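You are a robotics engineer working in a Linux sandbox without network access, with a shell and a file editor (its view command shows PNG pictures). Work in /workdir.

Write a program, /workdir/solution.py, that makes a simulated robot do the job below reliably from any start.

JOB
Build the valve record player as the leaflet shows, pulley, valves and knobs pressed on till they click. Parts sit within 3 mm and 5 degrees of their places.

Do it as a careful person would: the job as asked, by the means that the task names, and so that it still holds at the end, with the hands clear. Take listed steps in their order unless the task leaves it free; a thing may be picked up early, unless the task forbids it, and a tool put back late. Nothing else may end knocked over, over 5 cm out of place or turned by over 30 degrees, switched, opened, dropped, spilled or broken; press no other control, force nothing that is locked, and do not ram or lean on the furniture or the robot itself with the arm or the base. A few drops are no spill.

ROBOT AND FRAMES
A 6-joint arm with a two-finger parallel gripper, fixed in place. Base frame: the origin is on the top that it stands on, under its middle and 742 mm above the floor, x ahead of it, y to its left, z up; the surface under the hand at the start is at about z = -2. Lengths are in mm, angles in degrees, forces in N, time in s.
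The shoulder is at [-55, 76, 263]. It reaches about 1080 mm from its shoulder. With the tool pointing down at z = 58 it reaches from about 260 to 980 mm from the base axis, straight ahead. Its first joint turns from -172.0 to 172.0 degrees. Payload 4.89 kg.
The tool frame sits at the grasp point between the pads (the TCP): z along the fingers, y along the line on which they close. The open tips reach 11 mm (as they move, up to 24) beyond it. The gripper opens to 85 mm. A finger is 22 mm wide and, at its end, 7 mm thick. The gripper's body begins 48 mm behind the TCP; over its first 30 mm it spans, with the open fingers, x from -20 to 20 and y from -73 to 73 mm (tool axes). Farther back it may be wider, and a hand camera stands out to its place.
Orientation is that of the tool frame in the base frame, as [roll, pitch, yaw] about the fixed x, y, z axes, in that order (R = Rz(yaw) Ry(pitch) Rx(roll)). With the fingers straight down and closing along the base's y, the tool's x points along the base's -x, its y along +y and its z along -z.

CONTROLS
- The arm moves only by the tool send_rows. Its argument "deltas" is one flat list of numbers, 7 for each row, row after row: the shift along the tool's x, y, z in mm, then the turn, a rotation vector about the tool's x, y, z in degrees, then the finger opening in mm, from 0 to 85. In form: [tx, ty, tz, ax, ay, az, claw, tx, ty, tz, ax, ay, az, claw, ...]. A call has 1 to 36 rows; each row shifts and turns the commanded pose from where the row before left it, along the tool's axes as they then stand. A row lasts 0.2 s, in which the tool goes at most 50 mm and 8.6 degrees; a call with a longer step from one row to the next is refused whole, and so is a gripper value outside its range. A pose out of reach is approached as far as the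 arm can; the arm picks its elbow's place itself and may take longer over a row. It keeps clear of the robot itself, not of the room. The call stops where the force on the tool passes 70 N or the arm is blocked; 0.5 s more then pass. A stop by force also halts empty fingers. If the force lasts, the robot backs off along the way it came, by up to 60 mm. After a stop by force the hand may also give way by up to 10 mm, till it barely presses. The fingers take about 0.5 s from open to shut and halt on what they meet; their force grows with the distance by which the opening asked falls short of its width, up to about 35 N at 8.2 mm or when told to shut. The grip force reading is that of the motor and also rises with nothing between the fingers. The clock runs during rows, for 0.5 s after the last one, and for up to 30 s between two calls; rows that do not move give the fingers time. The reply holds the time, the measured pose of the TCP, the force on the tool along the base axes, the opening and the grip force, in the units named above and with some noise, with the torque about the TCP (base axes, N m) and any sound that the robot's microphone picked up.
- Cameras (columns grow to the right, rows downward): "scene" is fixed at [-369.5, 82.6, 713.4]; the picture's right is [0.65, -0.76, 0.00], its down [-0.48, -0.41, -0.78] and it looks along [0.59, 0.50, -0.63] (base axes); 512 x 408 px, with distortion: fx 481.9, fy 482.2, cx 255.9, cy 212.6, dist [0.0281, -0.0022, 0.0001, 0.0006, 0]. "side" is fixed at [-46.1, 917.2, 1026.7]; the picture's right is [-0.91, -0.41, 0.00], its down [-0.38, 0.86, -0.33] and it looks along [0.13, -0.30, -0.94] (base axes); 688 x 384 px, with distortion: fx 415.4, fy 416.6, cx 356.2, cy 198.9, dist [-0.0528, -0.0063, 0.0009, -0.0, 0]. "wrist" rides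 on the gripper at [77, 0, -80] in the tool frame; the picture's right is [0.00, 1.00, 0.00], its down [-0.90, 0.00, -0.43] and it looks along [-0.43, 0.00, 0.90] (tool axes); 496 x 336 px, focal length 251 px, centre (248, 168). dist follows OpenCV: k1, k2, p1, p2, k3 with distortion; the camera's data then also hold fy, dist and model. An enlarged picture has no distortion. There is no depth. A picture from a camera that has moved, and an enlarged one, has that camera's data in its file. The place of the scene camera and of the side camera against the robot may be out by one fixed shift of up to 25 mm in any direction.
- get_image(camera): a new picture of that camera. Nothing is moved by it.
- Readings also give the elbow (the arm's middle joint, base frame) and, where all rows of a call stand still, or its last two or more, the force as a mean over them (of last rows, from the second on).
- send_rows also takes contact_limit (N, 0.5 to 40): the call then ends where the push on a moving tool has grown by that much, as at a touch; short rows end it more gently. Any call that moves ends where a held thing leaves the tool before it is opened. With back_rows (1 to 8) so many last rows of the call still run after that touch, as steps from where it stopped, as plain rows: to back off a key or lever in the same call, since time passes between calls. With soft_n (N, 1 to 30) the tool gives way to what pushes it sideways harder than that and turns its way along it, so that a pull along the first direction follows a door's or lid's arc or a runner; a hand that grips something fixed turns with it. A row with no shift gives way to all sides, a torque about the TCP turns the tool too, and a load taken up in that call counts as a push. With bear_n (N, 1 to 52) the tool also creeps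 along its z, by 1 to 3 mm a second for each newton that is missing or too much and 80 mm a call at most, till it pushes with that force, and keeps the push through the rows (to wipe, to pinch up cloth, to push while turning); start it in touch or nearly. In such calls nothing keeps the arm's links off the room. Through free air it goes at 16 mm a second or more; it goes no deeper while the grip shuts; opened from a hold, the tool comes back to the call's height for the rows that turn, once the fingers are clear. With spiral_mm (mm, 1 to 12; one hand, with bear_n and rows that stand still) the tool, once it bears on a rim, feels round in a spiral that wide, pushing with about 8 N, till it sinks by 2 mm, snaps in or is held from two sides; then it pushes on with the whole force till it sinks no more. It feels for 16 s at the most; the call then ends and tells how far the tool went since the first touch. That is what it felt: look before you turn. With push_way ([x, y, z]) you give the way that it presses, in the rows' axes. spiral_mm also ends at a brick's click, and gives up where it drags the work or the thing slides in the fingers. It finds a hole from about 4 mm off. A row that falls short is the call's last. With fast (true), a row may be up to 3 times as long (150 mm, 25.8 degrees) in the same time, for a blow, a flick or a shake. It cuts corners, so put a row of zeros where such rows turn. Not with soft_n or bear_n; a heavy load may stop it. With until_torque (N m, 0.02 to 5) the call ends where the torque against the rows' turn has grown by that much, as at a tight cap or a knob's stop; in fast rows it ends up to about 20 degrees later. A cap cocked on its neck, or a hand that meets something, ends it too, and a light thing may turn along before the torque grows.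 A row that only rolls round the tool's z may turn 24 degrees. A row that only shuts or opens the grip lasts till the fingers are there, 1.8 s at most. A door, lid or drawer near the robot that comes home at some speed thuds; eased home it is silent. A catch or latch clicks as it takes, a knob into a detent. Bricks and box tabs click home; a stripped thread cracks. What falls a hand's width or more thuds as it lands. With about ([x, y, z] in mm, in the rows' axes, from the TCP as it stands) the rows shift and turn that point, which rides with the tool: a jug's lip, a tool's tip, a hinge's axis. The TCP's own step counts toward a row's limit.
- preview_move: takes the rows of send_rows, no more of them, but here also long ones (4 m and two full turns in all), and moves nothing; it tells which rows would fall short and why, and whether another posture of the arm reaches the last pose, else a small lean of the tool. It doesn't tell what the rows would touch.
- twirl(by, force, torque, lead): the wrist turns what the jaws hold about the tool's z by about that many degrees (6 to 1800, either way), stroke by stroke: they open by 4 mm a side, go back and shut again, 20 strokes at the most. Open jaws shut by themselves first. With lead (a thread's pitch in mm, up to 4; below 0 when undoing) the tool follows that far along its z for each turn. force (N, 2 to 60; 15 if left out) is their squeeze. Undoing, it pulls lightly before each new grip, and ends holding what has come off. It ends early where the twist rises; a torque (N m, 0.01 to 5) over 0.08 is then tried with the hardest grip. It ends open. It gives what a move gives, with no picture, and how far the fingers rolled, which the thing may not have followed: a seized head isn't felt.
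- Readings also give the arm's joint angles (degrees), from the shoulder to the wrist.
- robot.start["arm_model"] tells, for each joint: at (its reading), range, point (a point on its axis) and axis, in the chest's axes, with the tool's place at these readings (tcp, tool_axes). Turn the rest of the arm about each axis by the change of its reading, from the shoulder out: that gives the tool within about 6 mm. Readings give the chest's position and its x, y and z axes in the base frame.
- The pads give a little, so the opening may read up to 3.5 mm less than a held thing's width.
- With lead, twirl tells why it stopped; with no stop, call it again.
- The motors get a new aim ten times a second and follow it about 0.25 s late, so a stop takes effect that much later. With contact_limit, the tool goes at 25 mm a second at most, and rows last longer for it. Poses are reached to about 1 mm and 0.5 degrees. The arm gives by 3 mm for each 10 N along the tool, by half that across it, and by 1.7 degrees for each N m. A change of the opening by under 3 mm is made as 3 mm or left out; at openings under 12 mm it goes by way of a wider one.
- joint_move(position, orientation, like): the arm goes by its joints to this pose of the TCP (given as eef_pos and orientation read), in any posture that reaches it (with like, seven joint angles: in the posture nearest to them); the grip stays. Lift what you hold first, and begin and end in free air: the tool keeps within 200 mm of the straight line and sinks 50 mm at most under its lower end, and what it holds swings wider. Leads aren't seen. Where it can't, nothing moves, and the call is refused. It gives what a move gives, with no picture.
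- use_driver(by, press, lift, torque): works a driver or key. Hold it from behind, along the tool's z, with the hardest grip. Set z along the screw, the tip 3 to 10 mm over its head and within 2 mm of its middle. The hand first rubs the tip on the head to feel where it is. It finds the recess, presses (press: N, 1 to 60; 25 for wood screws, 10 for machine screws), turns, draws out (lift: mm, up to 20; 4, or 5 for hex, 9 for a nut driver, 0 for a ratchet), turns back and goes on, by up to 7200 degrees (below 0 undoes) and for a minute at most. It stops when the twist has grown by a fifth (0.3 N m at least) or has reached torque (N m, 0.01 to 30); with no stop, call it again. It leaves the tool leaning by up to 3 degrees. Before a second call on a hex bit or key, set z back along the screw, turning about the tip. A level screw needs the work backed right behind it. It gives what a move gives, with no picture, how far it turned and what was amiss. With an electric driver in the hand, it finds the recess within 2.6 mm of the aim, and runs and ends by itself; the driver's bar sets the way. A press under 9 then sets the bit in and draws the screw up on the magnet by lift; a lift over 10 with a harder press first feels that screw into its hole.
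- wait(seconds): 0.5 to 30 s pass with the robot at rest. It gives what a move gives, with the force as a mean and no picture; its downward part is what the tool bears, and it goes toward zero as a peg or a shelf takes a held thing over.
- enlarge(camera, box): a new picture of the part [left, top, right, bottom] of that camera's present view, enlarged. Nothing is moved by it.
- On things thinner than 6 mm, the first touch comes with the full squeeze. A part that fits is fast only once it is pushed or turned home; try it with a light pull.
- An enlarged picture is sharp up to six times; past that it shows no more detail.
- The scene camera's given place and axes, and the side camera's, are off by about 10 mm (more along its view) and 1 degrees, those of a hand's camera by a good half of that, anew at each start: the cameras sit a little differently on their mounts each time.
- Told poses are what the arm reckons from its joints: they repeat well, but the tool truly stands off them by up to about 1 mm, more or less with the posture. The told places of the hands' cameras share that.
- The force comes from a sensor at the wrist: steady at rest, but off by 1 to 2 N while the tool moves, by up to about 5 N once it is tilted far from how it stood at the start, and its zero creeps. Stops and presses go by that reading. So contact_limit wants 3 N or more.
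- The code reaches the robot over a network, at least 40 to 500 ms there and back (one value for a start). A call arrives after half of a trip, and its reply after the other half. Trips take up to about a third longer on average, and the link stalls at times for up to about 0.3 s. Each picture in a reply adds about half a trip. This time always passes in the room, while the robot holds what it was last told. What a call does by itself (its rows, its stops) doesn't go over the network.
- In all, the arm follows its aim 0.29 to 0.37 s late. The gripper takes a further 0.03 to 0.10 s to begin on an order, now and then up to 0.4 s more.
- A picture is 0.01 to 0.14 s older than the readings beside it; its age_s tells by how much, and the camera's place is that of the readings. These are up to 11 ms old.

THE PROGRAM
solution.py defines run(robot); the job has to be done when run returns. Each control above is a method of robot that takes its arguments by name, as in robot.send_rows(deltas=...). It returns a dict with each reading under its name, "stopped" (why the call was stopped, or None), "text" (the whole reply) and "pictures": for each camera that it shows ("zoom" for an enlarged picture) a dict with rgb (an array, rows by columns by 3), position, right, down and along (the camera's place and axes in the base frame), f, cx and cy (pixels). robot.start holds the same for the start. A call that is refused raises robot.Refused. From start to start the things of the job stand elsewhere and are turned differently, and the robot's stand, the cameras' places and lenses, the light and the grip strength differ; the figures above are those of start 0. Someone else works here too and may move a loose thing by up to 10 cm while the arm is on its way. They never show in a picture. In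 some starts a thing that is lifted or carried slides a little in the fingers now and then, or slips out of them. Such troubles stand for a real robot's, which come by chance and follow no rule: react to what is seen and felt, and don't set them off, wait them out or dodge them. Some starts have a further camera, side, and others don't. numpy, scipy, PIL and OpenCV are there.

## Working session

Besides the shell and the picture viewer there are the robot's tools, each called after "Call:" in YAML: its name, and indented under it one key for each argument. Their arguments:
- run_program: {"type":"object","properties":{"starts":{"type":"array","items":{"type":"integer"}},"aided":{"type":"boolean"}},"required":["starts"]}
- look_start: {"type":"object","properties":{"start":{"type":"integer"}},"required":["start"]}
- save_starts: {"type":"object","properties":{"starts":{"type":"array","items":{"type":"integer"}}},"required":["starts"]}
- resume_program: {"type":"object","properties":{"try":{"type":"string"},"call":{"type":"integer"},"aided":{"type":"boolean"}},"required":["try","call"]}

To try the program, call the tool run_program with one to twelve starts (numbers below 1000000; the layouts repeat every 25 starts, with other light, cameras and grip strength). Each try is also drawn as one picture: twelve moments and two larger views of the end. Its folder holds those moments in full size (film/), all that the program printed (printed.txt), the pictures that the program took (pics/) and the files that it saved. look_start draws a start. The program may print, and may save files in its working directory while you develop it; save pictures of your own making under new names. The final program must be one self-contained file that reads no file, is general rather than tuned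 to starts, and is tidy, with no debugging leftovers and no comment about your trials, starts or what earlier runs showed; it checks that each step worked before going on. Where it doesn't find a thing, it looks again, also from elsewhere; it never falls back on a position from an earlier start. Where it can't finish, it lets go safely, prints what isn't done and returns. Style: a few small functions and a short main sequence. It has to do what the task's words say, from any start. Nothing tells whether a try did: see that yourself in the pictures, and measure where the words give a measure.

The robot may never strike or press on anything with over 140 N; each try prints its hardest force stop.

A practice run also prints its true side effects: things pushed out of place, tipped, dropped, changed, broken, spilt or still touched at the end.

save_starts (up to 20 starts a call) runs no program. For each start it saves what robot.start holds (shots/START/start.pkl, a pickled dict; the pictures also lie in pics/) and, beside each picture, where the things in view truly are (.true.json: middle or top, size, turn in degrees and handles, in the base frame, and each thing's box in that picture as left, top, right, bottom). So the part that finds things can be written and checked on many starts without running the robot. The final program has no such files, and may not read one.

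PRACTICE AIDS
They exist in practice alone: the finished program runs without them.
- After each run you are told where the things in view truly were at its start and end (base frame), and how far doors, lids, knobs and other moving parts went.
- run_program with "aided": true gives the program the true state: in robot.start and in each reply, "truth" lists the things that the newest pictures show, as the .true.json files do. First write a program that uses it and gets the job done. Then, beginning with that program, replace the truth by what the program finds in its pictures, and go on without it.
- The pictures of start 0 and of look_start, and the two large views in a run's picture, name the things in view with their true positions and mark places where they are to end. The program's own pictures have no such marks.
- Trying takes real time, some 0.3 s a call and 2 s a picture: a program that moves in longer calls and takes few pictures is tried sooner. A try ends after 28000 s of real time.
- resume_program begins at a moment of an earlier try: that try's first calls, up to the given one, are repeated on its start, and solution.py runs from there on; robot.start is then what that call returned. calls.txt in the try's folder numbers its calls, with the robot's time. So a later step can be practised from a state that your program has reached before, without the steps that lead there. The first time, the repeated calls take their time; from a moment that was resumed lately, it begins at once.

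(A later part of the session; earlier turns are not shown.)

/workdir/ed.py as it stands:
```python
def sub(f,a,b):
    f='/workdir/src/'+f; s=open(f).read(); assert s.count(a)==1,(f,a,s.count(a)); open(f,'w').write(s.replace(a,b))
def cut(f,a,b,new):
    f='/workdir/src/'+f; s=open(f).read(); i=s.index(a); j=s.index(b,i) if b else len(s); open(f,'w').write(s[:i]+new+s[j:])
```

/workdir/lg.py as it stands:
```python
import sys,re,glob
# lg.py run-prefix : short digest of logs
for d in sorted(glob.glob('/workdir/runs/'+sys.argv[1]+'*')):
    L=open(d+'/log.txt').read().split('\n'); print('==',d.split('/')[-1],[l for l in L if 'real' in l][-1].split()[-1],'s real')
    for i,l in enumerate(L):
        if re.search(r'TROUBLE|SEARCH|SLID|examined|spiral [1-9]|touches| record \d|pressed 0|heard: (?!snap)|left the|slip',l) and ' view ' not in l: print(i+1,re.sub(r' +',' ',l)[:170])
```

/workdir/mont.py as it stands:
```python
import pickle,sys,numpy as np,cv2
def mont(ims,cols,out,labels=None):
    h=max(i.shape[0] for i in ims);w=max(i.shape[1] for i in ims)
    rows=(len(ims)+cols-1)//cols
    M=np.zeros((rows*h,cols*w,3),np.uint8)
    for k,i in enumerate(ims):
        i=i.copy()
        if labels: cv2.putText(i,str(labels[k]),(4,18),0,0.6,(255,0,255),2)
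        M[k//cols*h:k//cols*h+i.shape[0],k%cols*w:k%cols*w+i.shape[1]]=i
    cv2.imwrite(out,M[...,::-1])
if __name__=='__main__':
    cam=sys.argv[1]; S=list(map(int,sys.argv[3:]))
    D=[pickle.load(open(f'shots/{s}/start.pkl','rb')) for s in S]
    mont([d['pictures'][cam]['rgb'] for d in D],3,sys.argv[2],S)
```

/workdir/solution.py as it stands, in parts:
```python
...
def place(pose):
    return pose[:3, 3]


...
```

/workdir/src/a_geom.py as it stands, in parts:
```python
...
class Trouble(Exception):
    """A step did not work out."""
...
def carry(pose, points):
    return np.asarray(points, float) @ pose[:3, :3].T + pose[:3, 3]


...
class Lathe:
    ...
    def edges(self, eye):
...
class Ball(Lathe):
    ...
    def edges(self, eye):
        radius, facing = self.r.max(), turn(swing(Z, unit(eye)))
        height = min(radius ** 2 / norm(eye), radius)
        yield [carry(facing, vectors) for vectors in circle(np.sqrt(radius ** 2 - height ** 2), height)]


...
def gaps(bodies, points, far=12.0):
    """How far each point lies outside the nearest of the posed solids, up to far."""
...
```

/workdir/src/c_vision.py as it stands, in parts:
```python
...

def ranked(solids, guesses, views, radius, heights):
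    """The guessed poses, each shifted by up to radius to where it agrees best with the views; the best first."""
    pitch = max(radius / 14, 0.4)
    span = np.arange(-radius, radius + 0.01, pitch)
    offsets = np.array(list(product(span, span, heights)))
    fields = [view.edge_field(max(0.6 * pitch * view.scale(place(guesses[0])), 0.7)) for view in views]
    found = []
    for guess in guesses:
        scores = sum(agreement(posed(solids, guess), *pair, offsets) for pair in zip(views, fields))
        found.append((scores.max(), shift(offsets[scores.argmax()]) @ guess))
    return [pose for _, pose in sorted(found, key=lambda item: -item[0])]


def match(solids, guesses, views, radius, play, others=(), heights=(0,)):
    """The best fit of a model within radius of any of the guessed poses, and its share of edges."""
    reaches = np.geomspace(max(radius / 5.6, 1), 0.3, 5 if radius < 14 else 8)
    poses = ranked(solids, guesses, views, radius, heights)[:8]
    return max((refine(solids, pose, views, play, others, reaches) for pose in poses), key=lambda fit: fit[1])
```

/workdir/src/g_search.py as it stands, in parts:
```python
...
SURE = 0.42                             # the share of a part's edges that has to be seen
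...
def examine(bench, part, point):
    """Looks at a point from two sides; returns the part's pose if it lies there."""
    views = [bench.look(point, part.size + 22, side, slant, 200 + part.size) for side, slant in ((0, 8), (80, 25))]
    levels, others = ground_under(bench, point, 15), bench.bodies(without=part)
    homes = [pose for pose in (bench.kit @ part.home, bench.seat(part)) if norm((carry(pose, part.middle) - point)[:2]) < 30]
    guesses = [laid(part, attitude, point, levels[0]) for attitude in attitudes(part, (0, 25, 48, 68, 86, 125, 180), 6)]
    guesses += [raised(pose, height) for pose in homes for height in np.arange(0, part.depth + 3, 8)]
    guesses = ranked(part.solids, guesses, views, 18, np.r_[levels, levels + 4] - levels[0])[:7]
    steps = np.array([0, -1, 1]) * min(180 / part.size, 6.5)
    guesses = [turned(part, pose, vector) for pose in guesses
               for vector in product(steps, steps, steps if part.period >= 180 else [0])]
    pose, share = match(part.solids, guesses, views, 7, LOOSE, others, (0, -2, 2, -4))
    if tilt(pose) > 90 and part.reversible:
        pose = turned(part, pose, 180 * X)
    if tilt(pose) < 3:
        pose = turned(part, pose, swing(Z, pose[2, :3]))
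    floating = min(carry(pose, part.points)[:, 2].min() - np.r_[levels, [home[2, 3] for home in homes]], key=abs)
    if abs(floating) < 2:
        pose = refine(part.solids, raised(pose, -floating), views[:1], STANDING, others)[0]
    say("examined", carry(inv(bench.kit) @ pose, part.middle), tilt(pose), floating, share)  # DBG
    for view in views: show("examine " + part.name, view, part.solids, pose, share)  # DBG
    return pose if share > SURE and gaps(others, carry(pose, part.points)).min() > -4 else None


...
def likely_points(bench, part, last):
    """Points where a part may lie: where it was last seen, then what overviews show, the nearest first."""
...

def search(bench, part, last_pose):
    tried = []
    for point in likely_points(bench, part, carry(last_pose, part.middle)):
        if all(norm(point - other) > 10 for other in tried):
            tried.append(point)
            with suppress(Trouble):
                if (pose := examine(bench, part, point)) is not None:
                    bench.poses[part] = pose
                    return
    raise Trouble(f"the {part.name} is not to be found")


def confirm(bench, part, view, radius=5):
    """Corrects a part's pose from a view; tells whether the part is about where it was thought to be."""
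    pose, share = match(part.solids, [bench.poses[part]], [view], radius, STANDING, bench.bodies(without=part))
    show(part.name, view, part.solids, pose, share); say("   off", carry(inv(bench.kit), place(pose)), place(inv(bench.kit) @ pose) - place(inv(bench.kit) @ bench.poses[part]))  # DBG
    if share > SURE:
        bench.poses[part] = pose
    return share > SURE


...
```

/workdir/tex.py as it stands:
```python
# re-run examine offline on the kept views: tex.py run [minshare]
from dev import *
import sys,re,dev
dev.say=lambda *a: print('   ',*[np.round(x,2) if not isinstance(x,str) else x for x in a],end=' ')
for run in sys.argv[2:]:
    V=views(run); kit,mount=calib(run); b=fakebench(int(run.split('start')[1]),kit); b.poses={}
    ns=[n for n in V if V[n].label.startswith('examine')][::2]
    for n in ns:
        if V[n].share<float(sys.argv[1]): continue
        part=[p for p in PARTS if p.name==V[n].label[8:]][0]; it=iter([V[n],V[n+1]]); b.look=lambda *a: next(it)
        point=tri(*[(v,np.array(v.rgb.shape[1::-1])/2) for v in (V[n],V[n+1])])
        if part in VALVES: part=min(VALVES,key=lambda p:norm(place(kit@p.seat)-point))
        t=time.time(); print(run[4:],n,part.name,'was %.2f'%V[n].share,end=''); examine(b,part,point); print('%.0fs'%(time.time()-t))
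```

```bash
cd /workdir && ls runs | tail -8 && cat ov.py && cat ed.py && cat res.py && python3 lg.py 020 | head -80
```

```text
016_start0
017_start0
018_start0
019_start0
020_start10
020_start16
020_start20
020_start9
import sys,cv2,glob
from mont import mont
# ov.py run cols scale idx...
d,cols,sc=sys.argv[1],int(sys.argv[2]),float(sys.argv[3]); idx=[]
for a in sys.argv[4:]:
    if '_' in a: d=a; continue
    x,_,y=a.partition('-'); idx+=[f'runs/{d}/o{i:03d}.jpg' for i in range(int(x),int(y or x)+1)]
mont([cv2.resize(cv2.imread(f)[...,::-1],None,fx=sc,fy=sc,interpolation=cv2.INTER_AREA) for f in idx if glob.glob(f)],cols,'v/a.png')
def sub(f,a,b):
    f='/workdir/src/'+f; s=open(f).read(); assert s.count(a)==1,(f,a,s.count(a)); open(f,'w').write(s.replace(a,b))
def cut(f,a,b,new):
    f='/workdir/src/'+f; s=open(f).read(); i=s.index(a); j=s.index(b,i) if b else len(s); open(f,'w').write(s[:i]+new+s[j:])
# res.py run start nseated body.py  -> solution.py for resume_program
import sys
from dev import *
run,n,k,body=sys.argv[1],int(sys.argv[2]),int(sys.argv[3]),sys.argv[4]
kit,mount=calib(run); model=FakeRobot(n).start['arm_model']
s=''.join(open(f).read() for f in sorted(glob.glob('/workdir/src/[a-y]_*.py')))
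s+=f'''
class Resumed:
    def __init__(s,r):
        s.r=r; s.start=dict(r.wait(seconds=0.5)); s.start['arm_model']={ {k:np.array(v).tolist() for k,v in model.items()}!r}
        s.start['pictures']={{c:r.get_image(camera=c)['pictures'][c] for c in ('scene','wrist')}}
    def __getattr__(s,k): return getattr(s.r,k)
def resumed(robot):
    bench=Bench(Resumed(robot)); bench.kit=np.array({kit.tolist()}); bench.arm.mount=np.array({mount.tolist()}); bench.arm.claw=min(bench.arm.opening,85)
    bench.poses={{p:bench.kit@(p.seat if i<{k} else p.home) for i,p in enumerate(PARTS)}}; bench.clicked=set(PARTS[:{k}])
    return bench
'''
open('/workdir/solution.py','w').write(s+open(body).read())
== 020_start10 236 s real
66  80.5 examined [ 258.56 -179.75 52.36] 23.87 0.56 0.16
74  100.5 examined [465.87 7.24 16.24] 69.68 4.0 0.12
79  113.6 examined [ 197.22 -243.94 16.35] 86.94 4.75 0.3
87  132.5 examined [ 197.68 -243.72 15.97] 87.17 4.33 0.29
95  157.8 examined [ 470.53 -394.96 14.59] 50.81 -0.67 0.22
103  181.4 examined [458.46 7.98 16.42] 68.44 3.98 0.18
111  200.6 examined [ 192.74 -243.31 11.35] 85.1 1.84 0.31
119  219.4 examined [ 163.89 -208.96 12.85] 93.53 1.64 0.19
124  233.4 examined [ 205.05 -256.12 17.15] 51.82 2.63 0.16
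135  259.2 examined [ -49.31 -109.96 25.42] 69.76 4.2 0.2
== 020_start16 85 s real
66  66.6 examined [387.25 -92.96 68.52] 24.02 0.14 0.17
== 020_start20 1453 s real
66  70.2 examined [ 399.47 -111.03 68.64] 23.46 0.17 0.14
74  93.6 examined [629.58 35.29 23. ] 89.99 -1.21 0.25
80  115.5 examined [571.08 -32.55 20.4 ] 124.88 0.22 0.22
85  134.5 examined [549. -20.07 23.51] 86.67 0.54 0.23
93  156.4 examined [ 310.22 -251.71 33.5 ] 0.0 -0.47 0.7
98  171.9 examined [246.01 106.96 55.48] 123.83 1.12 0.16
106  191.6 examined [216.39 141.73 40.5 ] 0.0 0.01 0.84
111  207.4 examined [ 255.36 -201.79 48.53] 86.37 1.03 0.36
119  226.9 examined [465.16 6.48 14.89] 92.27 2.34 0.16
124  239.6 examined [ 158.24 -265.1 13. ] 0.0 -0.18 0.66
411  706.4 entered 3.8 [0.06 0.17 7.73] spiral 3
496  790.9 entered 12.11 [-0.16 -0.1 6.27] spiral 3
618  928.5 record 14 32
638  962.1 touches [np.float64(14.64390845901391), np.float64(-23.469361276206495)]
659  987.4 SEARCH record
662  995.5 examined [ 2.42 -2.69 84.38] 4.64 -0.45 0.84
== 020_start9 2210 s real
66  76.6 examined [246.63 106.53 55.75] 124.47 0.16 0.18
74  96.8 examined [194.7 163.25 11.01] 89.95 -0.23 0.89
79  110.6 examined [ 271.49 -194.79 49.03] 90.11 -0.9 0.18
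87  129.8 examined [464.07 8.36 12.53] 92.17 -1.59 0.19
92  142.7 examined [ 271.21 -241.61 10.54] 79.86 -1.11 0.7
120  205.2 SEARCH arm pillar
123  213.6 examined [ 60.68 -304.2 11.03] 89.85 -0.4 0.73
164  331.9 SLID [-0.94 0.01 1.3 ] [ 0. -1.42 0.11] 0.92
204  386.2 entered 9.19 [-0.78 0.28 6.57] spiral 3
279  489.6 entered 11.82 [-1. -2.08 6.61] spiral 3
337  591.6 entered 4.1 [-0.6 1.15 7.55] spiral 3
344  597.1 SEARCH radio valve
347  605.7 examined [175.84 99.74 87. ] 0.0 -1.05 0.66
356  618.2 TROUBLE the radio valve has been moved
359  622.1 SEARCH radio valve
362  629.8 examined [175.43 99.9 83.95] 0.0 -3.05 0.59
370  648.8 examined [174.98 99.39 82.93] 0.0 2.93 0.62
378  670.3 examined [450.64 28.69 27.43] 24.61 0.53 0.18
383  685.4 examined [175.5 99.8 87. ] 0.0 -0.83 0.55
392  699.4 TROUBLE the radio valve has been moved
395  703.3 SEARCH radio valve
398  710.9 examined [175.5 99.88 84.94] 3.3 -2.13 0.71
438  766.6 entered 4.0 [-0.69 0.58 7.29] spiral 3
445  772.2 SEARCH radio valve
448  780.8 examined [171. 56.24 80. ] 0.0 1.29 0.64
463  800.5 SEARCH radio valve
466  809.1 examined [170.95 56.83 78. ] 0.0 -0.32 0.58
474  829.7 examined [172.15 56.79 78. ] 0.0 0.51 0.57
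479  844.9 examined [172.64 56.12 80. ] 0.0 1.16 0.53
509  892.1 entered 3.9 [-0.62 1.22 7.31] spiral 3
533  920.9 pressed 0 [-2.6 -3.4 59.8] [3.15 3.66 1.75]
538  924.3 SEARCH radio valve
541  932.8 examined [172.52 19.2 80. ] 0.0 1.93 0.46
558  957.9 pressed 0 [-2.6 -3. 57.3] [3.45 3.36 1.65]
563  961.2 SEARCH radio valve
566  969.6 examined [172.72 18.34 83.4 ] 0.0 3.4 0.46
574  989.3 examined [173.49 17.78 87. ] 0.0 -0.31 0.48
590 1013.0 SLID [ 2.46 0.33 10.61] [-0. 8.43 0.01] 0.41
592 1013.0 TROUBLE the radio valve has slipped
597 1026.6 SEARCH radio valve
600 1035.0 examined [ -25.22 -290.51 27.58] 23.79 -0.21 0.26
608 1055.6 examined [ -37.31 -269.87 9.12] 89.71 -0.79 0.64
675 1141.1 SEARCH control knob
678 1149.8 examined [174.06 -29.49 58. ] 0.0 1.77 0.58
724 1206.9 entered 10.81 [-1.43 0.9 4.97] spiral 3
859 1382.4 record 12 29
882 1422.7 touches [np.float64(14.72765250960374), np.float64(-23.63291617493586)]
901 1447.4 SEARCH record
904 1456.5 examined [ 2.16 -2.96 84.87] 4.97 -1.03 0.9
```

```bash
cd /workdir && python3 ov.py 020_start9 3 0.6 110-117
```

```text
(no output)
```

View /workdir/v/a.png

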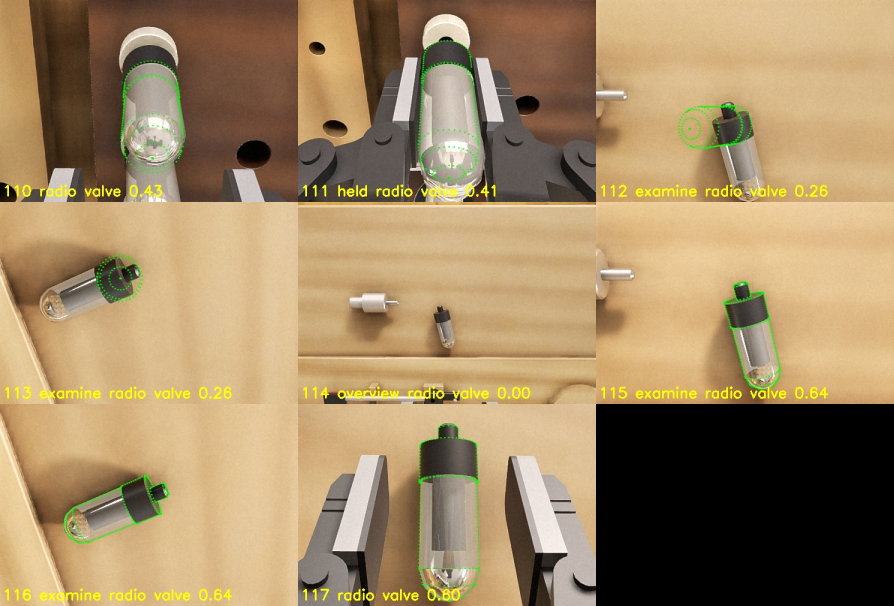

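```bash
cd /workdir && cat > t.py <<'EOF'
from ed import *
sub('c_vision.py','''def ranked(solids, guesses, views, radius, heights):
    """The guessed poses, each shifted by up to radius to where it agrees best with the views; the best first."""
    pitch = max(radius / 14, 0.4)
''','''def ranked(solids, guesses, views, radius, pitch, heights):
    """The guessed poses, each shifted by up to radius to where it agrees best with the views; the best first."""
''')
sub('c_vision.py','poses = ranked(solids, guesses, views, radius, heights)[:8]','poses = ranked(solids, guesses, views, radius, max(radius / 14, 0.4), heights)[:8]')
sub('g_search.py','ranked(part.solids, guesses, views, 18, np.r_','ranked(part.solids, guesses, views, 26, 1.3, np.r_')
sub('g_search.py','''"""Looks at a point from two sides; returns the part's pose if it lies there."""''','''"""Looks at a point from two sides; returns the part's likeliest pose there and its share of edges."""''')
sub('g_search.py','''    return pose if share > SURE and gaps(others, carry(pose, part.points)).min() > -4 else None
''','''    return pose, share * (gaps(others, carry(pose, part.points)).min() > -4)
''')
cut('g_search.py','def search(','def confirm(','''def search(bench, part, last_pose):
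    """Finds a part. A poor likeness is trusted only when other places have shown no better one."""
    tried, fits = [], []
    for point in likely_points(bench, part, carry(last_pose, part.middle)):
        if all(norm(point - other) > 10 for other in tried):
            tried.append(point)
            with suppress(Trouble):
                fits.append(examine(bench, part, point))
                pose, share = max(fits, key=lambda fit: fit[1])
                if share > max(0.6 - 0.02 * len(fits), SURE):
                    bench.poses[part] = pose
                    return
    raise Trouble(f"the {part.name} is not to be found")


''')
EOF
python3 t.py && sed -i 's/examine(b,part,point); print/print("->%.2f"%examine(b,part,point)[1],end=" "); print/' tex.py && time python3 tex.py 0.24 020_start9 020_start10 020_start20
```

```text
start9 27 arm pillar was 0.89    examined [194.71 163.25  11.02] 90.06 -0.24 0.89 ->0.89 10s
start9 34 main bearing was 0.70    examined [ 271.21 -241.6    10.56] 79.94 -1.23 0.7 ->0.70 7s
start9 39 arm pillar was 0.73    examined [  60.69 -304.19   11.01] 89.95 -0.39 0.73 ->0.73 10s
start9 66 radio valve was 0.66    examined [175.07  99.86  84.38] 3.88 4.25 0.74 ->0.74 11s
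start9 69 radio valve was 0.59    examined [175.68  99.63  86.08] 3.9 5.95 0.69 ->0.69 10s
start9 72 radio valve was 0.62    examined [176.27  99.51  83.72] 5.2 3.6 0.71 ->0.00 10s
start9 77 radio valve was 0.55    examined [174.85  99.83  83.94] 0.0 3.94 0.64 ->0.00 16s
start9 80 radio valve was 0.71    examined [175.89  99.83  87.43] 3.34 7.32 0.76 ->0.76 9s
start9 87 radio valve was 0.64    examined [172.36  56.13  84.29] 0.0 4.29 0.82 ->0.82 10s
start9 90 radio valve was 0.58    examined [171.87  57.07  80.14] 4.48 0.48 0.8 ->0.80 10s
start9 93 radio valve was 0.57    examined [171.99  56.82  80.14] 4.69 0.55 0.81 ->0.81 10s
start9 95 radio valve was 0.53    examined [171.87  56.31  80.14] 4.41 -0.19 0.8 ->0.80 11s
start9 102 radio valve was 0.46    examined [172.67  18.92  83.  ] 8.17 2.89 0.8 ->0.00 10s
start9 105 radio valve was 0.46    examined [172.82  18.67  82.98] 8.52 2.89 0.85 ->0.00 10s
start9 108 radio valve was 0.48    examined [173.83  18.45  84.39] 7.78 4.27 0.81 ->0.81 10s
start9 112 radio valve was 0.26    examined [ -32.63 -291.96   23.31] 25.26 -4.0 0.37 ->0.37 10s
start9 115 radio valve was 0.64    examined [ -37.32 -269.76    9.11] 92.01 -1.01 0.68 ->0.68 11s
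start9 124 control knob was 0.58    examined [174.17 -29.3   60.58] 0.0 2.58 0.77 ->0.77 5s
start9 151 record was 0.90    examined [ 2.16 -2.99 85.01] 5.06 -1.52 0.91 ->0.91 5s
start10 29 main bearing was 0.30    examined [ 198.31 -244.55   10.56] 79.93 -1.3 0.75 ->0.75 6s
start10 32 main bearing was 0.29    examined [ 198.43 -244.33   10.58] 80.05 -1.88 0.76 ->0.76 6s
start10 41 main bearing was 0.31    examined [ 198.17 -244.49   10.56] 79.92 -1.7 0.78 ->0.78 7s
start20 27 spindle hub was 0.25    examined [629.62  34.28  18.59] 92.6 -4.33 0.23 ->0.00 11s
start20 34 spindle hub was 0.70    examined [ 310.22 -251.71   33.5 ] 0.0 -0.46 0.7 ->0.70 13s
start20 39 arm pillar was 0.84    examined [216.39 141.73  40.5 ] 0.0 0.02 0.84 ->0.84 21s
start20 41 main bearing was 0.36    examined [ 269.89 -201.26   45.35] 88.96 -3.52 0.41 ->0.41 7s
start20 46 main bearing was 0.66    examined [ 158.24 -265.1    13.  ] 0.0 -0.19 0.66 ->0.66 7s
start20 107 record was 0.84    examined [ 2.41 -2.74 84.55] 4.76 -0.86 0.86 ->0.86 5s
real	4m31.887s
user	4m36.178s
sys	0m7.525s
```

```bash
cd /workdir && cat > t.py <<'EOF'
from ed import *
sub('g_search.py','''    return pose, share * (gaps(others, carry(pose, part.points)).min() > -4)
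''','''    at_home = any(norm(place(pose - home)[:2]) < 6 for home in homes)
    return pose, share if at_home or gaps(others, carry(pose, part.points)).min() > -4 else 0
''')
EOF
python3 t.py && cat src/*.py > solution.py && python3 -c "import solution"
```

```text
(no output)
```

Call:
run_program:
  starts: [16,10,21,3,15,12,13,17]
  aided: true

```text
start 16: the program ran to its end; ended at 852 s after 842 calls; force stops 0; side effects: none; picture: runs/021_start16/film.png
truly, at the start (base frame, mm): main bearing middle [49.0, 512.0, 13.0], turned 27.0 degrees; spindle hub middle [20.0, 443.0, 23.0], turned 32.0 degrees; drive motor middle [87.0, 360.0, 60.0], turned -97.0 degrees; vinyl single middle [386.0, 893.0, 48.0], turned -97.0 degrees; idler wheel middle [164.0, 416.0, 41.0], turned -97.0 degrees; arm pillar middle [373.0, 391.0, 49.0], turned -97.0 degrees; platter middle [199.0, 916.0, 34.0], turned -97.0 degrees; record weight middle [219.0, 279.0, 45.0], turned -97.0 degrees; tone arm middle [130.0, 637.0, 29.0], turned -7.0 degrees; arm rest middle [365.0, 327.0, 50.0], turned -97.0 degrees; counterweight middle [358.0, 262.0, 42.0], turned -97.0 degrees; motor pulley middle [80.0, 295.0, 41.0], turned -97.0 degrees; radio valve middle [303.0, 400.0, 58.0], turned -97.0 degrees; radio valve middle [296.0, 335.0, 58.0], turned -97.0 degrees; radio valve middle [288.0, 271.0, 58.0], turned -97.0 degrees; control knob middle [234.0, 408.0, 43.0], turned -97.0 degrees
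truly, at the end (base frame, mm): main bearing middle [302.0, 657.0, 40.0], turned 20.0 degrees; spindle hub middle [302.0, 657.0, 65.0], turned 22.0 degrees; drive motor middle [398.0, 735.0, 48.0], turned -67.0 degrees; vinyl single middle [302.0, 657.0, 77.0], turned -94.0 degrees; idler wheel middle [387.0, 713.0, 67.0], turned -52.0 degrees; arm pillar middle [354.0, 528.0, 61.0], turned -37.0 degrees; platter middle [302.0, 657.0, 74.0], turned -142.0 degrees; record weight middle [302.0, 658.0, 88.0], turned -97.0 degrees; tone arm middle [294.0, 535.0, 87.0], turned -96.0 degrees; arm rest middle [259.0, 539.0, 61.0], turned -97.0 degrees; counterweight middle [386.0, 525.0, 90.0], turned -97.0 degrees; motor pulley middle [398.0, 735.0, 67.0], turned -66.0 degrees; radio valve middle [378.0, 473.0, 80.0], turned -97.0 degrees; radio valve middle [337.0, 478.0, 80.0], turned -97.0 degrees; radio valve middle [295.0, 482.0, 80.0], turned -97.0 degrees; control knob middle [251.0, 488.0, 58.0], turned -109.0 degrees
Setback with the control knob: the control knob has been moved.
The record player is built.

start 10: the program ran to its end; ended at 1335 s after 849 calls; force stops 0; side effects: none; picture: runs/021_start10/film.png
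truly, at the start (base frame, mm): main bearing middle [55.0, 526.0, 10.0], turned 56.0 degrees; spindle hub middle [190.0, 339.0, 45.0], turned -91.0 degrees; drive motor middle [120.0, 405.0, 60.0], turned -91.0 degrees; vinyl single middle [361.0, 967.0, 48.0], turned -91.0 degrees; idler wheel middle [191.0, 469.0, 41.0], turned -91.0 degrees; arm pillar middle [401.0, 467.0, 49.0], turned -91.0 degrees; platter middle [173.0, 969.0, 34.0], turned -91.0 degrees; record weight middle [260.0, 338.0, 45.0], turned -91.0 degrees; tone arm middle [134.0, 685.0, 29.0], turned -1.0 degrees; arm rest middle [400.0, 402.0, 50.0], turned -91.0 degrees; counterweight middle [400.0, 337.0, 42.0], turned -91.0 degrees; motor pulley middle [120.0, 340.0, 41.0], turned -91.0 degrees; radio valve middle [331.0, 467.0, 58.0], turned -91.0 degrees; radio valve middle [330.0, 402.0, 58.0], turned -91.0 degrees; radio valve middle [330.0, 337.0, 58.0], turned -91.0 degrees; control knob middle [261.0, 468.0, 43.0], turned -91.0 degrees
truly, at the end (base frame, mm): main bearing middle [302.0, 722.0, 40.0], turned 14.0 degrees; spindle hub middle [302.0, 723.0, 65.0], turned -91.0 degrees; drive motor middle [389.0, 811.0, 48.0], turned -61.0 degrees; vinyl single middle [361.0, 967.0, 48.0], turned -91.0 degrees; idler wheel middle [381.0, 788.0, 67.0], turned -46.0 degrees; arm pillar middle [367.0, 600.0, 61.0], turned -33.0 degrees; platter middle [303.0, 723.0, 74.0], turned -166.0 degrees; record weight middle [260.0, 338.0, 45.0], turned -91.0 degrees; tone arm middle [307.0, 600.0, 87.0], turned -90.0 degrees; arm rest middle [272.0, 601.0, 61.0], turned -91.0 degrees; counterweight middle [399.0, 600.0, 90.0], turned -91.0 degrees; motor pulley middle [389.0, 811.0, 67.0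], turned -61.0 degrees; radio valve middle [398.0, 548.0, 80.0], turned -91.0 degrees; radio valve middle [356.0, 548.0, 80.0], turned -91.0 degrees; radio valve middle [314.0, 549.0, 80.0], turned -91.0 degrees; control knob middle [270.0, 549.0, 58.0], turned -91.0 degrees
Setback with the record: the record lies where the hand cannot take it.
Setback with the record: the record lies where the hand cannot take it.
Setback with the record: the record lies where the hand cannot take it.
Setback with the record: the record lies where the hand cannot take it.
Setback with the record: the record lies where the hand cannot take it.
Setback with the record: the record lies where the hand cannot take it.
Setback with the record: the record lies where the hand cannot take it.
Setback with the record: the record lies where the hand cannot take it.
Setback with the record: the record lies where the hand cannot take it.
Stopped: the record will not go home. Not done: record, record weight.

start 21: the program ran to its end; ended at 1329 s after 1051 calls; force stops 0; side effects: none; picture: runs/021_start21/film.png
truly, at the start (base frame, mm): main bearing middle [-14.0, 545.0, 13.0], turned -86.0 degrees; spindle hub middle [95.0, 530.0, 32.0], turned 107.0 degrees; drive motor middle [71.0, 387.0, 60.0], turned -84.0 degrees; vinyl single middle [242.0, 974.0, 48.0], turned -84.0 degrees; idler wheel middle [133.0, 460.0, 41.0], turned -84.0 degrees; arm pillar middle [394.0, 579.0, 11.0], turned 6.0 degrees; platter middle [55.0, 954.0, 34.0], turned -84.0 degrees; record weight middle [217.0, 338.0, 45.0], turned -84.0 degrees; tone arm middle [50.0, 667.0, 29.0], turned 6.0 degrees; arm rest middle [349.0, 418.0, 50.0], turned -84.0 degrees; counterweight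 middle [356.0, 353.0, 42.0], turned -84.0 degrees; motor pulley middle [78.0, 323.0, 41.0], turned -84.0 degrees; radio valve middle [272.0, 475.0, 58.0], turned -84.0 degrees; radio valve middle [279.0, 410.0, 58.0], turned -84.0 degrees; radio valve middle [286.0, 346.0, 58.0], turned -84.0 degrees; control knob middle [203.0, 467.0, 43.0], turned -84.0 degrees
truly, at the end (base frame, mm): main bearing middle [213.0, 725.0, 40.0], turned -96.0 degrees; spindle hub middle [214.0, 725.0, 65.0], turned 15.0 degrees; drive motor middle [289.0, 822.0, 48.0], turned -54.0 degrees; vinyl single middle [242.0, 974.0, 48.0], turned -84.0 degrees; idler wheel middle [283.0, 798.0, 67.0], turned -39.0 degrees; arm pillar middle [293.0, 611.0, 61.0], turned -114.0 degrees; platter middle [213.0, 725.0, 74.0], turned -159.0 degrees; record weight middle [217.0, 338.0, 45.0], turned -84.0 degrees; tone arm middle [233.0, 605.0, 87.0], turned -84.0 degrees; arm rest middle [198.0, 600.0, 61.0], turned -84.0 degrees; counterweight middle [325.0, 614.0, 90.0], turned -84.0 degrees; motor pulley middle [289.0, 822.0, 67.0], turned -55.0 degrees; radio valve middle [329.0, 562.0, 80.0], turned -84.0 degrees; radio valve middle [288.0, 558.0, 80.0], turned -84.0 degrees; radio valve middle [246.0, 553.0, 80.0], turned -84.0 degrees; control knob middle [202.0, 548.0, 58.0], turned -84.0 degrees
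Setback with the record: the record lies where the hand cannot take it.
Setback with the record: the record lies where the hand cannot take it.
Setback with the record: the record lies where the hand cannot take it.
Setback with the record: the record lies where the hand cannot take it.
Setback with the record: the record lies where the hand cannot take it.
Setback with the record: the record lies where the hand cannot take it.
Setback with the record: the record lies where the hand cannot take it.
Setback with the record: the record lies where the hand cannot take it.
Setback with the record: the record lies where the hand cannot take it.
Stopped: the record will not go home. Not done: record, record weight.

start 3: the program ran to its end; ended at 1262 s after 871 calls; force stops 0; side effects: none; picture: runs/021_start3/film.png
truly, at the start (base frame, mm): main bearing middle [55.0, 456.0, 28.0], turned -93.0 degrees; spindle hub middle [-26.0, 462.0, 34.0], turned 31.0 degrees; drive motor middle [51.0, 391.0, 60.0], turned -93.0 degrees; vinyl single middle [313.0, 944.0, 48.0], turned -93.0 degrees; idler wheel middle [125.0, 453.0, 41.0], turned -93.0 degrees; arm pillar middle [334.0, 442.0, 49.0], turned -93.0 degrees; platter middle [126.0, 953.0, 34.0], turned -93.0 degrees; record weight middle [188.0, 319.0, 45.0], turned -93.0 degrees; tone arm middle [75.0, 671.0, 29.0], turned -3.0 degrees; arm rest middle [331.0, 377.0, 50.0], turned -93.0 degrees; counterweight middle [328.0, 312.0, 42.0], turned -93.0 degrees; motor pulley middle [48.0, 326.0, 41.0], turned -93.0 degrees; radio valve middle [264.0, 446.0, 58.0], turned -93.0 degrees; radio valve middle [261.0, 381.0, 58.0], turned -93.0 degrees; radio valve middle [258.0, 316.0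, 58.0], turned -93.0 degrees; control knob middle [194.0, 449.0, 43.0], turned -93.0 degrees
truly, at the end (base frame, mm): main bearing middle [245.0, 702.0, 40.0], turned -94.0 degrees; spindle hub middle [245.0, 702.0, 65.0], turned 27.0 degrees; drive motor middle [336.0, 786.0, 48.0], turned -63.0 degrees; vinyl single middle [313.0, 944.0, 48.0], turned -93.0 degrees; idler wheel middle [326.0, 763.0, 67.0], turned -48.0 degrees; arm pillar middle [307.0, 577.0, 61.0], turned -138.0 degrees; platter middle [245.0, 702.0, 74.0], turned 177.0 degrees; record weight middle [188.0, 320.0, 45.0], turned -93.0 degrees; tone arm middle [246.0, 580.0, 87.0], turned -93.0 degrees; arm rest middle [212.0, 581.0, 61.0], turned -93.0 degrees; counterweight middle [338.0, 575.0, 90.0], turned -93.0 degrees; motor pulley middle [336.0, 786.0, 67.0], turned -63.0 degrees; radio valve middle [335.0, 523.0, 80.0], turned -93.0 degrees; radio valve middle [293.0, 525.0, 80.0], turned -93.0 degrees; radio valve middle [252.0, 527.0, 80.0], turned -93.0 degrees; control knob middle [207.0, 530.0, 58.0], turned -93.0 degrees
Setback with the record: the record lies where the hand cannot take it.
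Setback with the record: the record lies where the hand cannot take it.
Setback with the record: the record lies where the hand cannot take it.
Setback with the record: the record lies where the hand cannot take it.
Setback with the record: the record lies where the hand cannot take it.
Setback with the record: the record lies where the hand cannot take it.
Setback with the record: the record lies where the hand cannot take it.
Setback with the record: the record lies where the hand cannot take it.
Setback with the record: the record lies where the hand cannot take it.
Stopped: the record will not go home. Not done: record, record weight.

start 15: the program ran to its end; ended at 1456 s after 1200 calls; force stops 0; side effects: none; picture: runs/021_start15/film.png
truly, at the start (base frame, mm): main bearing middle [97.0, 443.0, 22.0], turned -67.0 degrees; spindle hub middle [22.0, 420.0, 34.0], turned 9.0 degrees; drive motor middle [72.0, 310.0, 60.0], turned -94.0 degrees; vinyl single middle [348.0, 856.0, 48.0], turned -94.0 degrees; idler wheel middle [146.0, 370.0, 41.0], turned -94.0 degrees; arm pillar middle [356.0, 354.0, 49.0], turned -94.0 degrees; platter middle [161.0, 870.0, 34.0], turned -94.0 degrees; record weight middle [206.0, 235.0, 45.0], turned -94.0 degrees; tone arm middle [103.0, 589.0, 29.0], turned -4.0 degrees; arm rest middle [351.0, 289.0, 50.0], turned -94.0 degrees; counterweight middle [346.0, 224.0, 42.0], turned -94.0 degrees; motor pulley middle [67.0, 246.0, 41.0], turned -94.0 degrees; radio valve middle [286.0, 359.0, 58.0], turned -94.0 degrees; radio valve middle [281.0, 294.0, 58.0], turned -94.0 degrees; radio valve middle [276.0, 229.0, 58.0], turned -94.0 degrees; control knob middle [216.0, 364.0, 43.0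], turned -94.0 degrees
truly, at the end (base frame, mm): main bearing middle [274.0, 616.0, 40.0], turned -72.0 degrees; spindle hub middle [274.0, 616.0, 65.0], turned 6.0 degrees; drive motor middle [367.0, 698.0, 48.0], turned -65.0 degrees; vinyl single middle [274.0, 616.0, 77.0], turned -91.0 degrees; idler wheel middle [356.0, 675.0, 67.0], turned -44.0 degrees; arm pillar middle [332.0, 490.0, 61.0], turned -35.0 degrees; platter middle [274.0, 616.0, 74.0], turned -94.0 degrees; record weight middle [206.0, 235.0, 45.0], turned -94.0 degrees; tone arm middle [272.0, 494.0, 87.0], turned -94.0 degrees; arm rest middle [236.0, 496.0, 61.0], turned -94.0 degrees; counterweight middle [363.0, 488.0, 90.0], turned -94.0 degrees; motor pulley middle [367.0, 698.0, 67.0], turned -49.0 degrees; radio valve middle [358.0, 435.0, 80.0], turned -94.0 degrees; radio valve middle [316.0, 439.0, 80.0], turned -94.0 degrees; radio valve middle [275.0, 442.0, 80.0], turned -94.0 degrees; control knob middle [231.0, 445.0, 58.0], turned -94.0 degrees
Setback with the record weight: it found no way there; nothing moved.
Setback with the record weight: it found no way there; nothing moved.
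Setback with the record weight: it found no way there; nothing moved.
Setback with the record weight: something keeps the fingers from the record weight.
Setback with the record weight: it found no way there; nothing moved.
Setback with the record weight: it found no way there; nothing moved.
Setback with the record weight: it found no way there; nothing moved.
Setback with the record weight: it found no way there; nothing moved.
Setback with the record weight: it found no way there; nothing moved.
Stopped: the record weight will not go home. Not done: record weight.

start 12: the program ran to its end; ended at 1236 s after 1200 calls; force stops 0; side effects: none; picture: runs/021_start12/film.png
truly, at the start (base frame, mm): main bearing middle [-1.0, 491.0, 22.0], turned -141.0 degrees; spindle hub middle [85.0, 518.0, 32.0], turned 84.0 degrees; drive motor middle [54.0, 366.0, 60.0], turned -84.0 degrees; vinyl single middle [223.0, 954.0, 48.0], turned -84.0 degrees; idler wheel middle [117.0, 438.0, 41.0], turned -84.0 degrees; arm pillar middle [325.0, 462.0, 49.0], turned -84.0 degrees; platter middle [37.0, 933.0, 34.0], turned -84.0 degrees; record weight middle [201.0, 317.0, 45.0], turned -84.0 degrees; tone arm middle [33.0, 645.0, 29.0], turned 6.0 degrees; arm rest middle [332.0, 397.0, 50.0], turned -84.0 degrees; counterweight middle [340.0, 333.0, 42.0], turned -84.0 degrees; motor pulley middle [62.0, 301.0, 41.0], turned -84.0 degrees; radio valve middle [256.0, 454.0, 58.0], turned -84.0 degrees; radio valve middle [263.0, 389.0, 58.0], turned -84.0 degrees; radio valve middle [270.0, 325.0, 58.0], turned -84.0 degrees; control knob middle [186.0, 446.0, 43.0], turned -84.0 degrees
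truly, at the end (base frame, mm): main bearing middle [195.0, 704.0, 40.0], turned -150.0 degrees; spindle hub middle [195.0, 704.0, 65.0], turned 0.0 degrees; drive motor middle [271.0, 802.0, 48.0], turned -58.0 degrees; vinyl single middle [196.0, 704.0, 77.0], turned -77.0 degrees; idler wheel middle [265.0, 777.0, 67.0], turned -39.0 degrees; arm pillar middle [276.0, 591.0, 61.0], turned -24.0 degrees; platter middle [196.0, 704.0, 74.0], turned -143.0 degrees; record weight middle [196.0, 704.0, 88.0], turned -84.0 degrees; tone arm middle [216.0, 584.0, 87.0], turned -84.0 degrees; arm rest middle [181.0, 580.0, 61.0], turned -83.0 degrees; counterweight middle [307.0, 594.0, 90.0], turned -84.0 degrees; motor pulley middle [271.0, 802.0, 67.0], turned -54.0 degrees; radio valve middle [312.0, 542.0, 80.0], turned -84.0 degrees; radio valve middle [271.0, 537.0, 80.0], turned -83.0 degrees; radio valve middle [229.0, 533.0, 80.0], turned -84.0 degrees; control knob middle [185.0, 528.0, 58.0], turned -84.0 degrees
Setback with the drive motor: the drive motor has been moved.
The record player is built.

start 13: the program ran to its end; ended at 1275 s after 970 calls; force stops 0; side effects: none; picture: runs/021_start13/film.png
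truly, at the start (base frame, mm): main bearing middle [404.0, 296.0, 10.0], turned -150.0 degrees; spindle hub middle [482.0, 254.0, 43.0], turned -37.0 degrees; drive motor middle [361.0, 170.0, 60.0], turned -138.0 degrees; vinyl single middle [937.0, 377.0, 48.0], turned -138.0 degrees; idler wheel middle [456.0, 162.0, 41.0], turned -138.0 degrees; arm pillar middle [598.0, 6.0, 49.0], turned -138.0 degrees; platter middle [810.0, 516.0, 34.0], turned -138.0 degrees; record weight middle [407.0, 22.0, 45.0], turned -138.0 degrees; tone arm middle [575.0, 351.0, 29.0], turned -48.0 degrees; arm rest middle [550.0, -38.0, 50.0], turned -138.0 degrees; counterweight middle [502.0, -81.0, 42.0], turned -138.0 degrees; motor pulley middle [313.0, 126.0, 41.0], turned -138.0 degrees; radio valve middle [551.0, 58.0, 58.0], turned -138.0 degrees; radio valve middle [503.0, 14.0, 58.0], turned -138.0 degrees; radio valve middle [455.0, -30.0, 58.0], turned -138.0 degrees; control knob middle [504.0, 110.0, 43.0], turned -138.0 degrees
truly, at the end (base frame, mm): main bearing middle [717.0, 253.0, 40.0], turned 177.0 degrees; spindle hub middle [717.0, 253.0, 65.0], turned -40.0 degrees; drive motor middle [842.0, 249.0, 48.0], turned -108.0 degrees; vinyl single middle [823.0, 337.0, 50.0], turned -111.0 degrees; idler wheel middle [819.0, 240.0, 67.0], turned -83.0 degrees; arm pillar middle [673.0, 122.0, 61.0], turned -78.0 degrees; platter middle [717.0, 253.0, 74.0], turned -138.0 degrees; record weight middle [408.0, 22.0, 45.0], turned -138.0 degrees; tone arm middle [633.0, 166.0, 87.0], turned -137.0 degrees; arm rest middle [609.0, 192.0, 61.0], turned -138.0 degrees; counterweight middle [695.0, 98.0, 90.0], turned -138.0 degrees; motor pulley middle [842.0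, 249.0, 67.0], turned -93.0 degrees; radio valve middle [656.0, 64.0, 80.0], turned -138.0 degrees; radio valve middle [627.0, 95.0, 80.0], turned -134.0 degrees; radio valve middle [599.0, 126.0, 80.0], turned -138.0 degrees; control knob middle [569.0, 158.0, 58.0], turned -138.0 degrees
Setback with the tone arm: the hand did not get there.
Setback with the record: the hand did not get there.
Setback with the record: the record lies where the hand cannot take it.
Setback with the record: the record lies where the hand cannot take it.
Setback with the record: the record lies where the hand cannot take it.
Setback with the record: the record lies where the hand cannot take it.
Setback with the record: the record lies where the hand cannot take it.
Setback with the record: the record lies where the hand cannot take it.
Setback with the record: the record lies where the hand cannot take it.
Setback with the record: the record lies where the hand cannot take it.
Stopped: the record will not go home. Not done: record, record weight.

start 17: the program ran to its end; ended at 919 s after 743 calls; force stops 0; side effects: none; picture: runs/021_start17/film.png
truly, at the start (base frame, mm): main bearing middle [16.0, 380.0, 13.0], turned 133.0 degrees; spindle hub middle [155.0, 309.0, 45.0], turned -83.0 degrees; drive motor middle [78.0, 366.0, 60.0], turned -83.0 degrees; vinyl single middle [244.0, 954.0, 48.0], turned -83.0 degrees; idler wheel middle [140.0, 438.0, 41.0], turned -83.0 degrees; arm pillar middle [399.0, 539.0, 11.0], turned -170.0 degrees; platter middle [57.0, 932.0, 34.0], turned -83.0 degrees; record weight middle [225.0, 318.0, 45.0], turned -83.0 degrees; tone arm middle [55.0, 645.0, 29.0], turned 7.0 degrees; arm rest middle [356.0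, 399.0, 50.0], turned -83.0 degrees; counterweight middle [364.0, 334.0, 42.0], turned -83.0 degrees; motor pulley middle [86.0, 301.0, 41.0], turned -83.0 degrees; radio valve middle [279.0, 455.0, 58.0], turned -83.0 degrees; radio valve middle [286.0, 390.0, 58.0], turned -83.0 degrees; radio valve middle [294.0, 326.0, 58.0], turned -83.0 degrees; control knob middle [209.0, 447.0, 43.0], turned -83.0 degrees
truly, at the end (base frame, mm): main bearing middle [217.0, 705.0, 40.0], turned -145.0 degrees; spindle hub middle [217.0, 705.0, 65.0], turned -83.0 degrees; drive motor middle [292.0, 802.0, 48.0], turned -53.0 degrees; vinyl single middle [217.0, 704.0, 77.0], turned -77.0 degrees; idler wheel middle [287.0, 779.0, 67.0], turned -38.0 degrees; arm pillar middle [298.0, 591.0, 61.0], turned -11.0 degrees; platter middle [217.0, 705.0, 74.0], turned -143.0 degrees; record weight middle [217.0, 704.0, 88.0], turned -78.0 degrees; tone arm middle [238.0, 583.0, 87.0], turned -82.0 degrees; arm rest middle [204.0, 580.0, 61.0], turned -83.0 degrees; counterweight middle [329.0, 595.0, 90.0], turned -84.0 degrees; motor pulley middle [292.0, 802.0, 67.0], turned -53.0 degrees; radio valve middle [335.0, 543.0, 80.0], turned -83.0 degrees; radio valve middle [293.0, 538.0, 80.0], turned -83.0 degrees; radio valve middle [251.0, 533.0, 80.0], turned -83.0 degrees; control knob middle [208.0, 528.0, 58.0], turned -83.0 degrees
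Setback with the main bearing: the hand did not get there.
The record player is built.
```

```bash
cd /workdir && python3 lg.py 021 | grep -v "lies where\|spiral 3\|SEARCH record" | awk '{ if ($3=="examined" && $NF<0.42) next; print }' | cut -c1-130 | head -120
```

```text
== 021_start10 1984 s real
74  107.5 examined [ 198.64 -244.5 10.55] 79.86 -1.22 0.74
122  279.8 SLID [0.63 0.82 1.53] [0. 1.84 0.08] 0.88
159  325.8 pressed 0 25 [ 0.3 -0.7 14.5] [ 0.83 0.7 -4.3 ]
394  670.0 pressed 0 25 [ 0.2 -4.7 19.1] [ 0.59 0.23 -4.21]
429  716.7 SLID [-0.4 1.05 0.17] [-0.03 -0.16 -0. ] 0.79
580  920.8 examined [-245.12 56.4 48. ] 0.0 -0.44 0.91
605  971.6 examined [-245.23 56.43 48. ] 0.0 -1.65 0.94
630 1022.1 examined [-245.05 56.42 48. ] 0.0 -0.87 0.94
655 1072.5 examined [-245.12 56.46 48. ] 0.0 -1.01 0.94
680 1123.2 examined [-244.92 56.36 48. ] 0.0 -0.39 0.93
705 1173.9 examined [-245.26 56.46 48. ] 0.0 -1.07 0.94
730 1224.8 examined [-245.42 56.46 48. ] 0.0 -1.38 0.94
755 1275.6 examined [-245.11 56.45 48. ] 0.0 -0.83 0.94
780 1326.0 examined [-245.42 56.48 48. ] 0.0 -1.35 0.94
== 021_start12 2059 s real
74  114.5 examined [ 171.65 -129.91 32.22] 50.24 -0.91 0.69
87  163.0 examined [ 189.04 -218.52 22. ] 0.0 -0.12 0.66
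100  363.5 TROUBLE the drive motor has been moved
103  367.2 SEARCH drive motor
114  401.8 examined [331.45 -95.42 59.5 ] 0.0 -0.16 0.82
196  626.0 pressed 0 25 [-0.3 -0.3 15.3] [ 0.46 0.8 -4.1 ]
434  950.9 pressed 0 25 [-1.9 -6.2 19.4] [ 0.21 0.14 -2.01]
552 1097.6 SLID [-2.46 -1.06 2.68] [ 0.01 0.93 -0.51] 0.78
601 1158.1 record 12 29
== 021_start13 2071 s real
74  99.1 examined [ 173.7 -158.49 42.5 ] 0.0 -0.72 0.73
87  146.4 examined [ 203.6 -242.38 10.56] 79.94 -1.02 0.66
139  267.4 SLID [0.98 0.82 2.12] [0. 2.9 0.12] 0.84
176  304.3 pressed 0 25 [-3. -1.6 16.5] [ 0.95 0.08 -4.3 ]
344  490.1 SEARCH radio valve
347  496.9 examined [173.88 53.89 80.14] 5.91 0.67 0.63
368  534.4 pressed 0 54 [-8.7 -1.6 58.7] [ 2.49 -0.99 -0.23]
390  557.9 SLID [-0.21 1.14 -0.36] [ 0.03 -0.37 0.01] 0.54
548  715.4 . [619.2 391.3 104. ] [-0.4 0.3 -0.4] 14.8 0.1 stopped in row 4: the held thing left the tool; the commanded pose is no
549  715.4 TROUBLE the hand did not get there
552  718.3 SEARCH tone arm
555  726.9 examined [ 38.84 -167.76 28.5 ] 0.0 -0.18 0.73
619  823.4 record 12 26
626  837.3 . [633.3 282.7 163.6] [-0.9 3. 3.2] 0.0 33.2 stopped in row 15: the held thing left the tool; the commanded pose is now
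633  849.4 TROUBLE the hand did not get there
656  894.0 examined [-133.99 9.36 50.03] 28.83 -0.35 0.87
681  937.7 examined [-133.68 9.26 50.13] 28.9 -0.04 0.87
706  981.4 examined [-133.91 9.32 49.75] 28.63 0.01 0.89
731 1025.1 examined [-134. 9.43 49.69] 28.59 -0.06 0.88
739 1046.6 examined [-133.79 9.35 49.95] 28.77 -0.19 0.87
764 1092.0 examined [-133.96 9.23 49.97] 28.78 -0.29 0.88
789 1135.4 examined [-133.62 9.28 50.15] 28.92 0.01 0.86
814 1178.8 examined [-133.93 9.42 49.79] 28.66 -0.03 0.88
839 1222.6 examined [-134.04 9.19 50.08] 28.87 -0.16 0.86
864 1265.7 examined [-133.99 9.19 49.86] 28.71 -0.22 0.88
== 021_start15 2155 s real
72  145.2 examined [ 214.13 -234.8 33.5 ] 0.0 -0.46 0.74
85  194.4 examined [ 186.03 -162.53 22. ] 0.0 0.12 0.72
182  573.4 pressed 0 25 [-0.1 -4.3 19.2] [ 0.16 0.67 -3.42]
215  623.1 SLID [-0.35 -0.86 5.58] [-0.02 -0.31 -0. ] 0.68
499  998.9 SLID [1.8 0.28 0.48] [-0.05 -0.02 -0. ] 0.81
529 1037.3 SLID [-2.81 -0.31 2.2 ] [ 0. 0.51 -0.77] 0.79
558 1072.2 SLID [-1.13 -1.58 0.51] [ 0.03 -0.41 0.01] 0.9
581 1102.2 record 12 32
612 1155.6 TROUBLE it found no way there; nothing moved
618 1167.5 examined [384.35 -37.12 45. ] 0.0 -0.87 0.79
629 1190.5 TROUBLE it found no way there; nothing moved
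635 1202.6 examined [384.23 -37.26 45. ] 0.0 -1.0 0.81
646 1225.3 TROUBLE it found no way there; nothing moved
652 1237.4 examined [384.31 -37.22 45. ] 0.0 -0.56 0.8
663 1260.0 TROUBLE something keeps the fingers from the record weight
669 1271.3 examined [384.46 -37.26 45. ] 0.0 -0.56 0.77
680 1294.5 TROUBLE it found no way there; nothing moved
686 1306.4 examined [384.43 -37.49 45. ] 0.0 -0.65 0.79
697 1329.0 TROUBLE it found no way there; nothing moved
703 1341.0 examined [384.44 -37.32 45. ] 0.0 -0.51 0.79
714 1363.8 TROUBLE it found no way there; nothing moved
720 1375.7 examined [384.37 -37.2 45. ] 0.0 -0.3 0.73
731 1398.2 TROUBLE it found no way there; nothing moved
737 1410.2 examined [384.44 -37.24 45. ] 0.0 -0.39 0.8
748 1432.4 TROUBLE it found no way there; nothing moved
754 1444.3 examined [384.46 -37.17 45. ] 0.0 -0.15 0.78
== 021_start16 1606 s real
77  105.2 examined [ 245.14 -253.93 23.28] 49.44 -0.13 0.71
90  149.0 examined [ 172.99 -233.41 13. ] 0.0 -0.15 0.68
179  310.2 pressed 0 25 [-2.2 -3.4 16.9] [ 0.74 0.67 -3.1 ]
214  355.0 SLID [ 1.03 -0.49 0.15] [-0.02 0.16 -0.42] 0.61
386  550.2 TROUBLE the control knob has been moved
389  553.1 SEARCH control knob
400  578.4 examined [300.58 -6.92 43. ] 0.0 -0.44 0.64
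552  733.7 SLID [-2.06 -1.07 2.02] [ 0.01 0.64 -0.58] 0.72
602  785.7 record 14 32
== 021_start17 1715 s real
74  92.3 examined [185.19 161.32 11.2 ] 89.15 -1.69 0.81
87  138.7 examined [ 298.21 -237.28 13. ] 0.0 -0.2 0.75
116  204.8 SEARCH arm pillar
119  211.6 examined [ 59.83 -304.64 11.11] 89.52 -1.07 0.71
163  303.2 . [ 21.8 390.7 148.1] [ 0.4 -0.3 0.8] 18.8 0.0 stopped in row 8: the held thing left the tool; the commanded pose is no
164  303.2 TROUBLE the hand did not get there
167  306.1 SEARCH main bearing
178  339.9 examined [ 162.11 -251.9 10.56] 79.92 -1.0 0.64
534  758.4 SLID [-1.59 0.3 2.43] [-0.01 -1.16 0.34] 0.66
562  790.2 SLID [-2.79 -0.67 2.42] [ 0.01 0.84 -0.99] 0.76
594  823.0 SLID [-1.73 -0.84 2.35] [-0.02 -1.36 -0.01] 0.83
618  850.0 record 12 29
655  903.4 SLID [-0.38 -0.06 3.59] [-0.01 0.02 0. ] 0.86
== 021_start21 2166 s real
74  100.5 examined [ 180.33 -138. 32.26] 50.13 -0.88 0.72
87  149.2 examined [163.72 164.26 11. ] 89.99 -0.1 0.89
100  196.7 examined [ 153.66 -244.32 13. ] 0.0 -0.56 0.71
134  276.5 SEARCH arm pillar
137  283.4 examined [ -40.33 -304.22 11.01] 89.97 -1.09 0.71
217  435.9 pressed 0 25 [ 1.8 -4.5 13.6] [ 0.76 1.26 -4.5 ]
488  764.0 pressed 0 25 [ 1.4 -6.3 20.1] [ 0.56 0.29 -4.41]
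556  868.4 SLID [0.41 0.94 0.18] [-0. -0.07 -0.12] 0.88
644  971.2 examined [-244.71 56.55 48. ] 0.0 0.72 0.92
669 1015.3 examined [-245.08 56.38 48. ] 0.0 -0.06 0.95
694 1059.1 examined [-245.37 56.43 48. ] 0.0 -0.23 0.95
719 1103.0 examined [-245.28 56.26 48. ] 0.0 -0.33 0.95
744 1146.5 examined [-245.22 56.45 48. ] 0.0 -0.36 0.95
769 1190.3 examined [-245.31 56.25 48. ] 0.0 -0.44 0.95
794 1234.2 examined [-245.04 56.55 48. ] 0.0 -0.05 0.94
819 1277.9 examined [-245.16 56.37 48. ] 0.0 -0.21 0.95
844 1321.3 examined [-245.24 56.32 48. ] 0.0 -0.63 0.95
```

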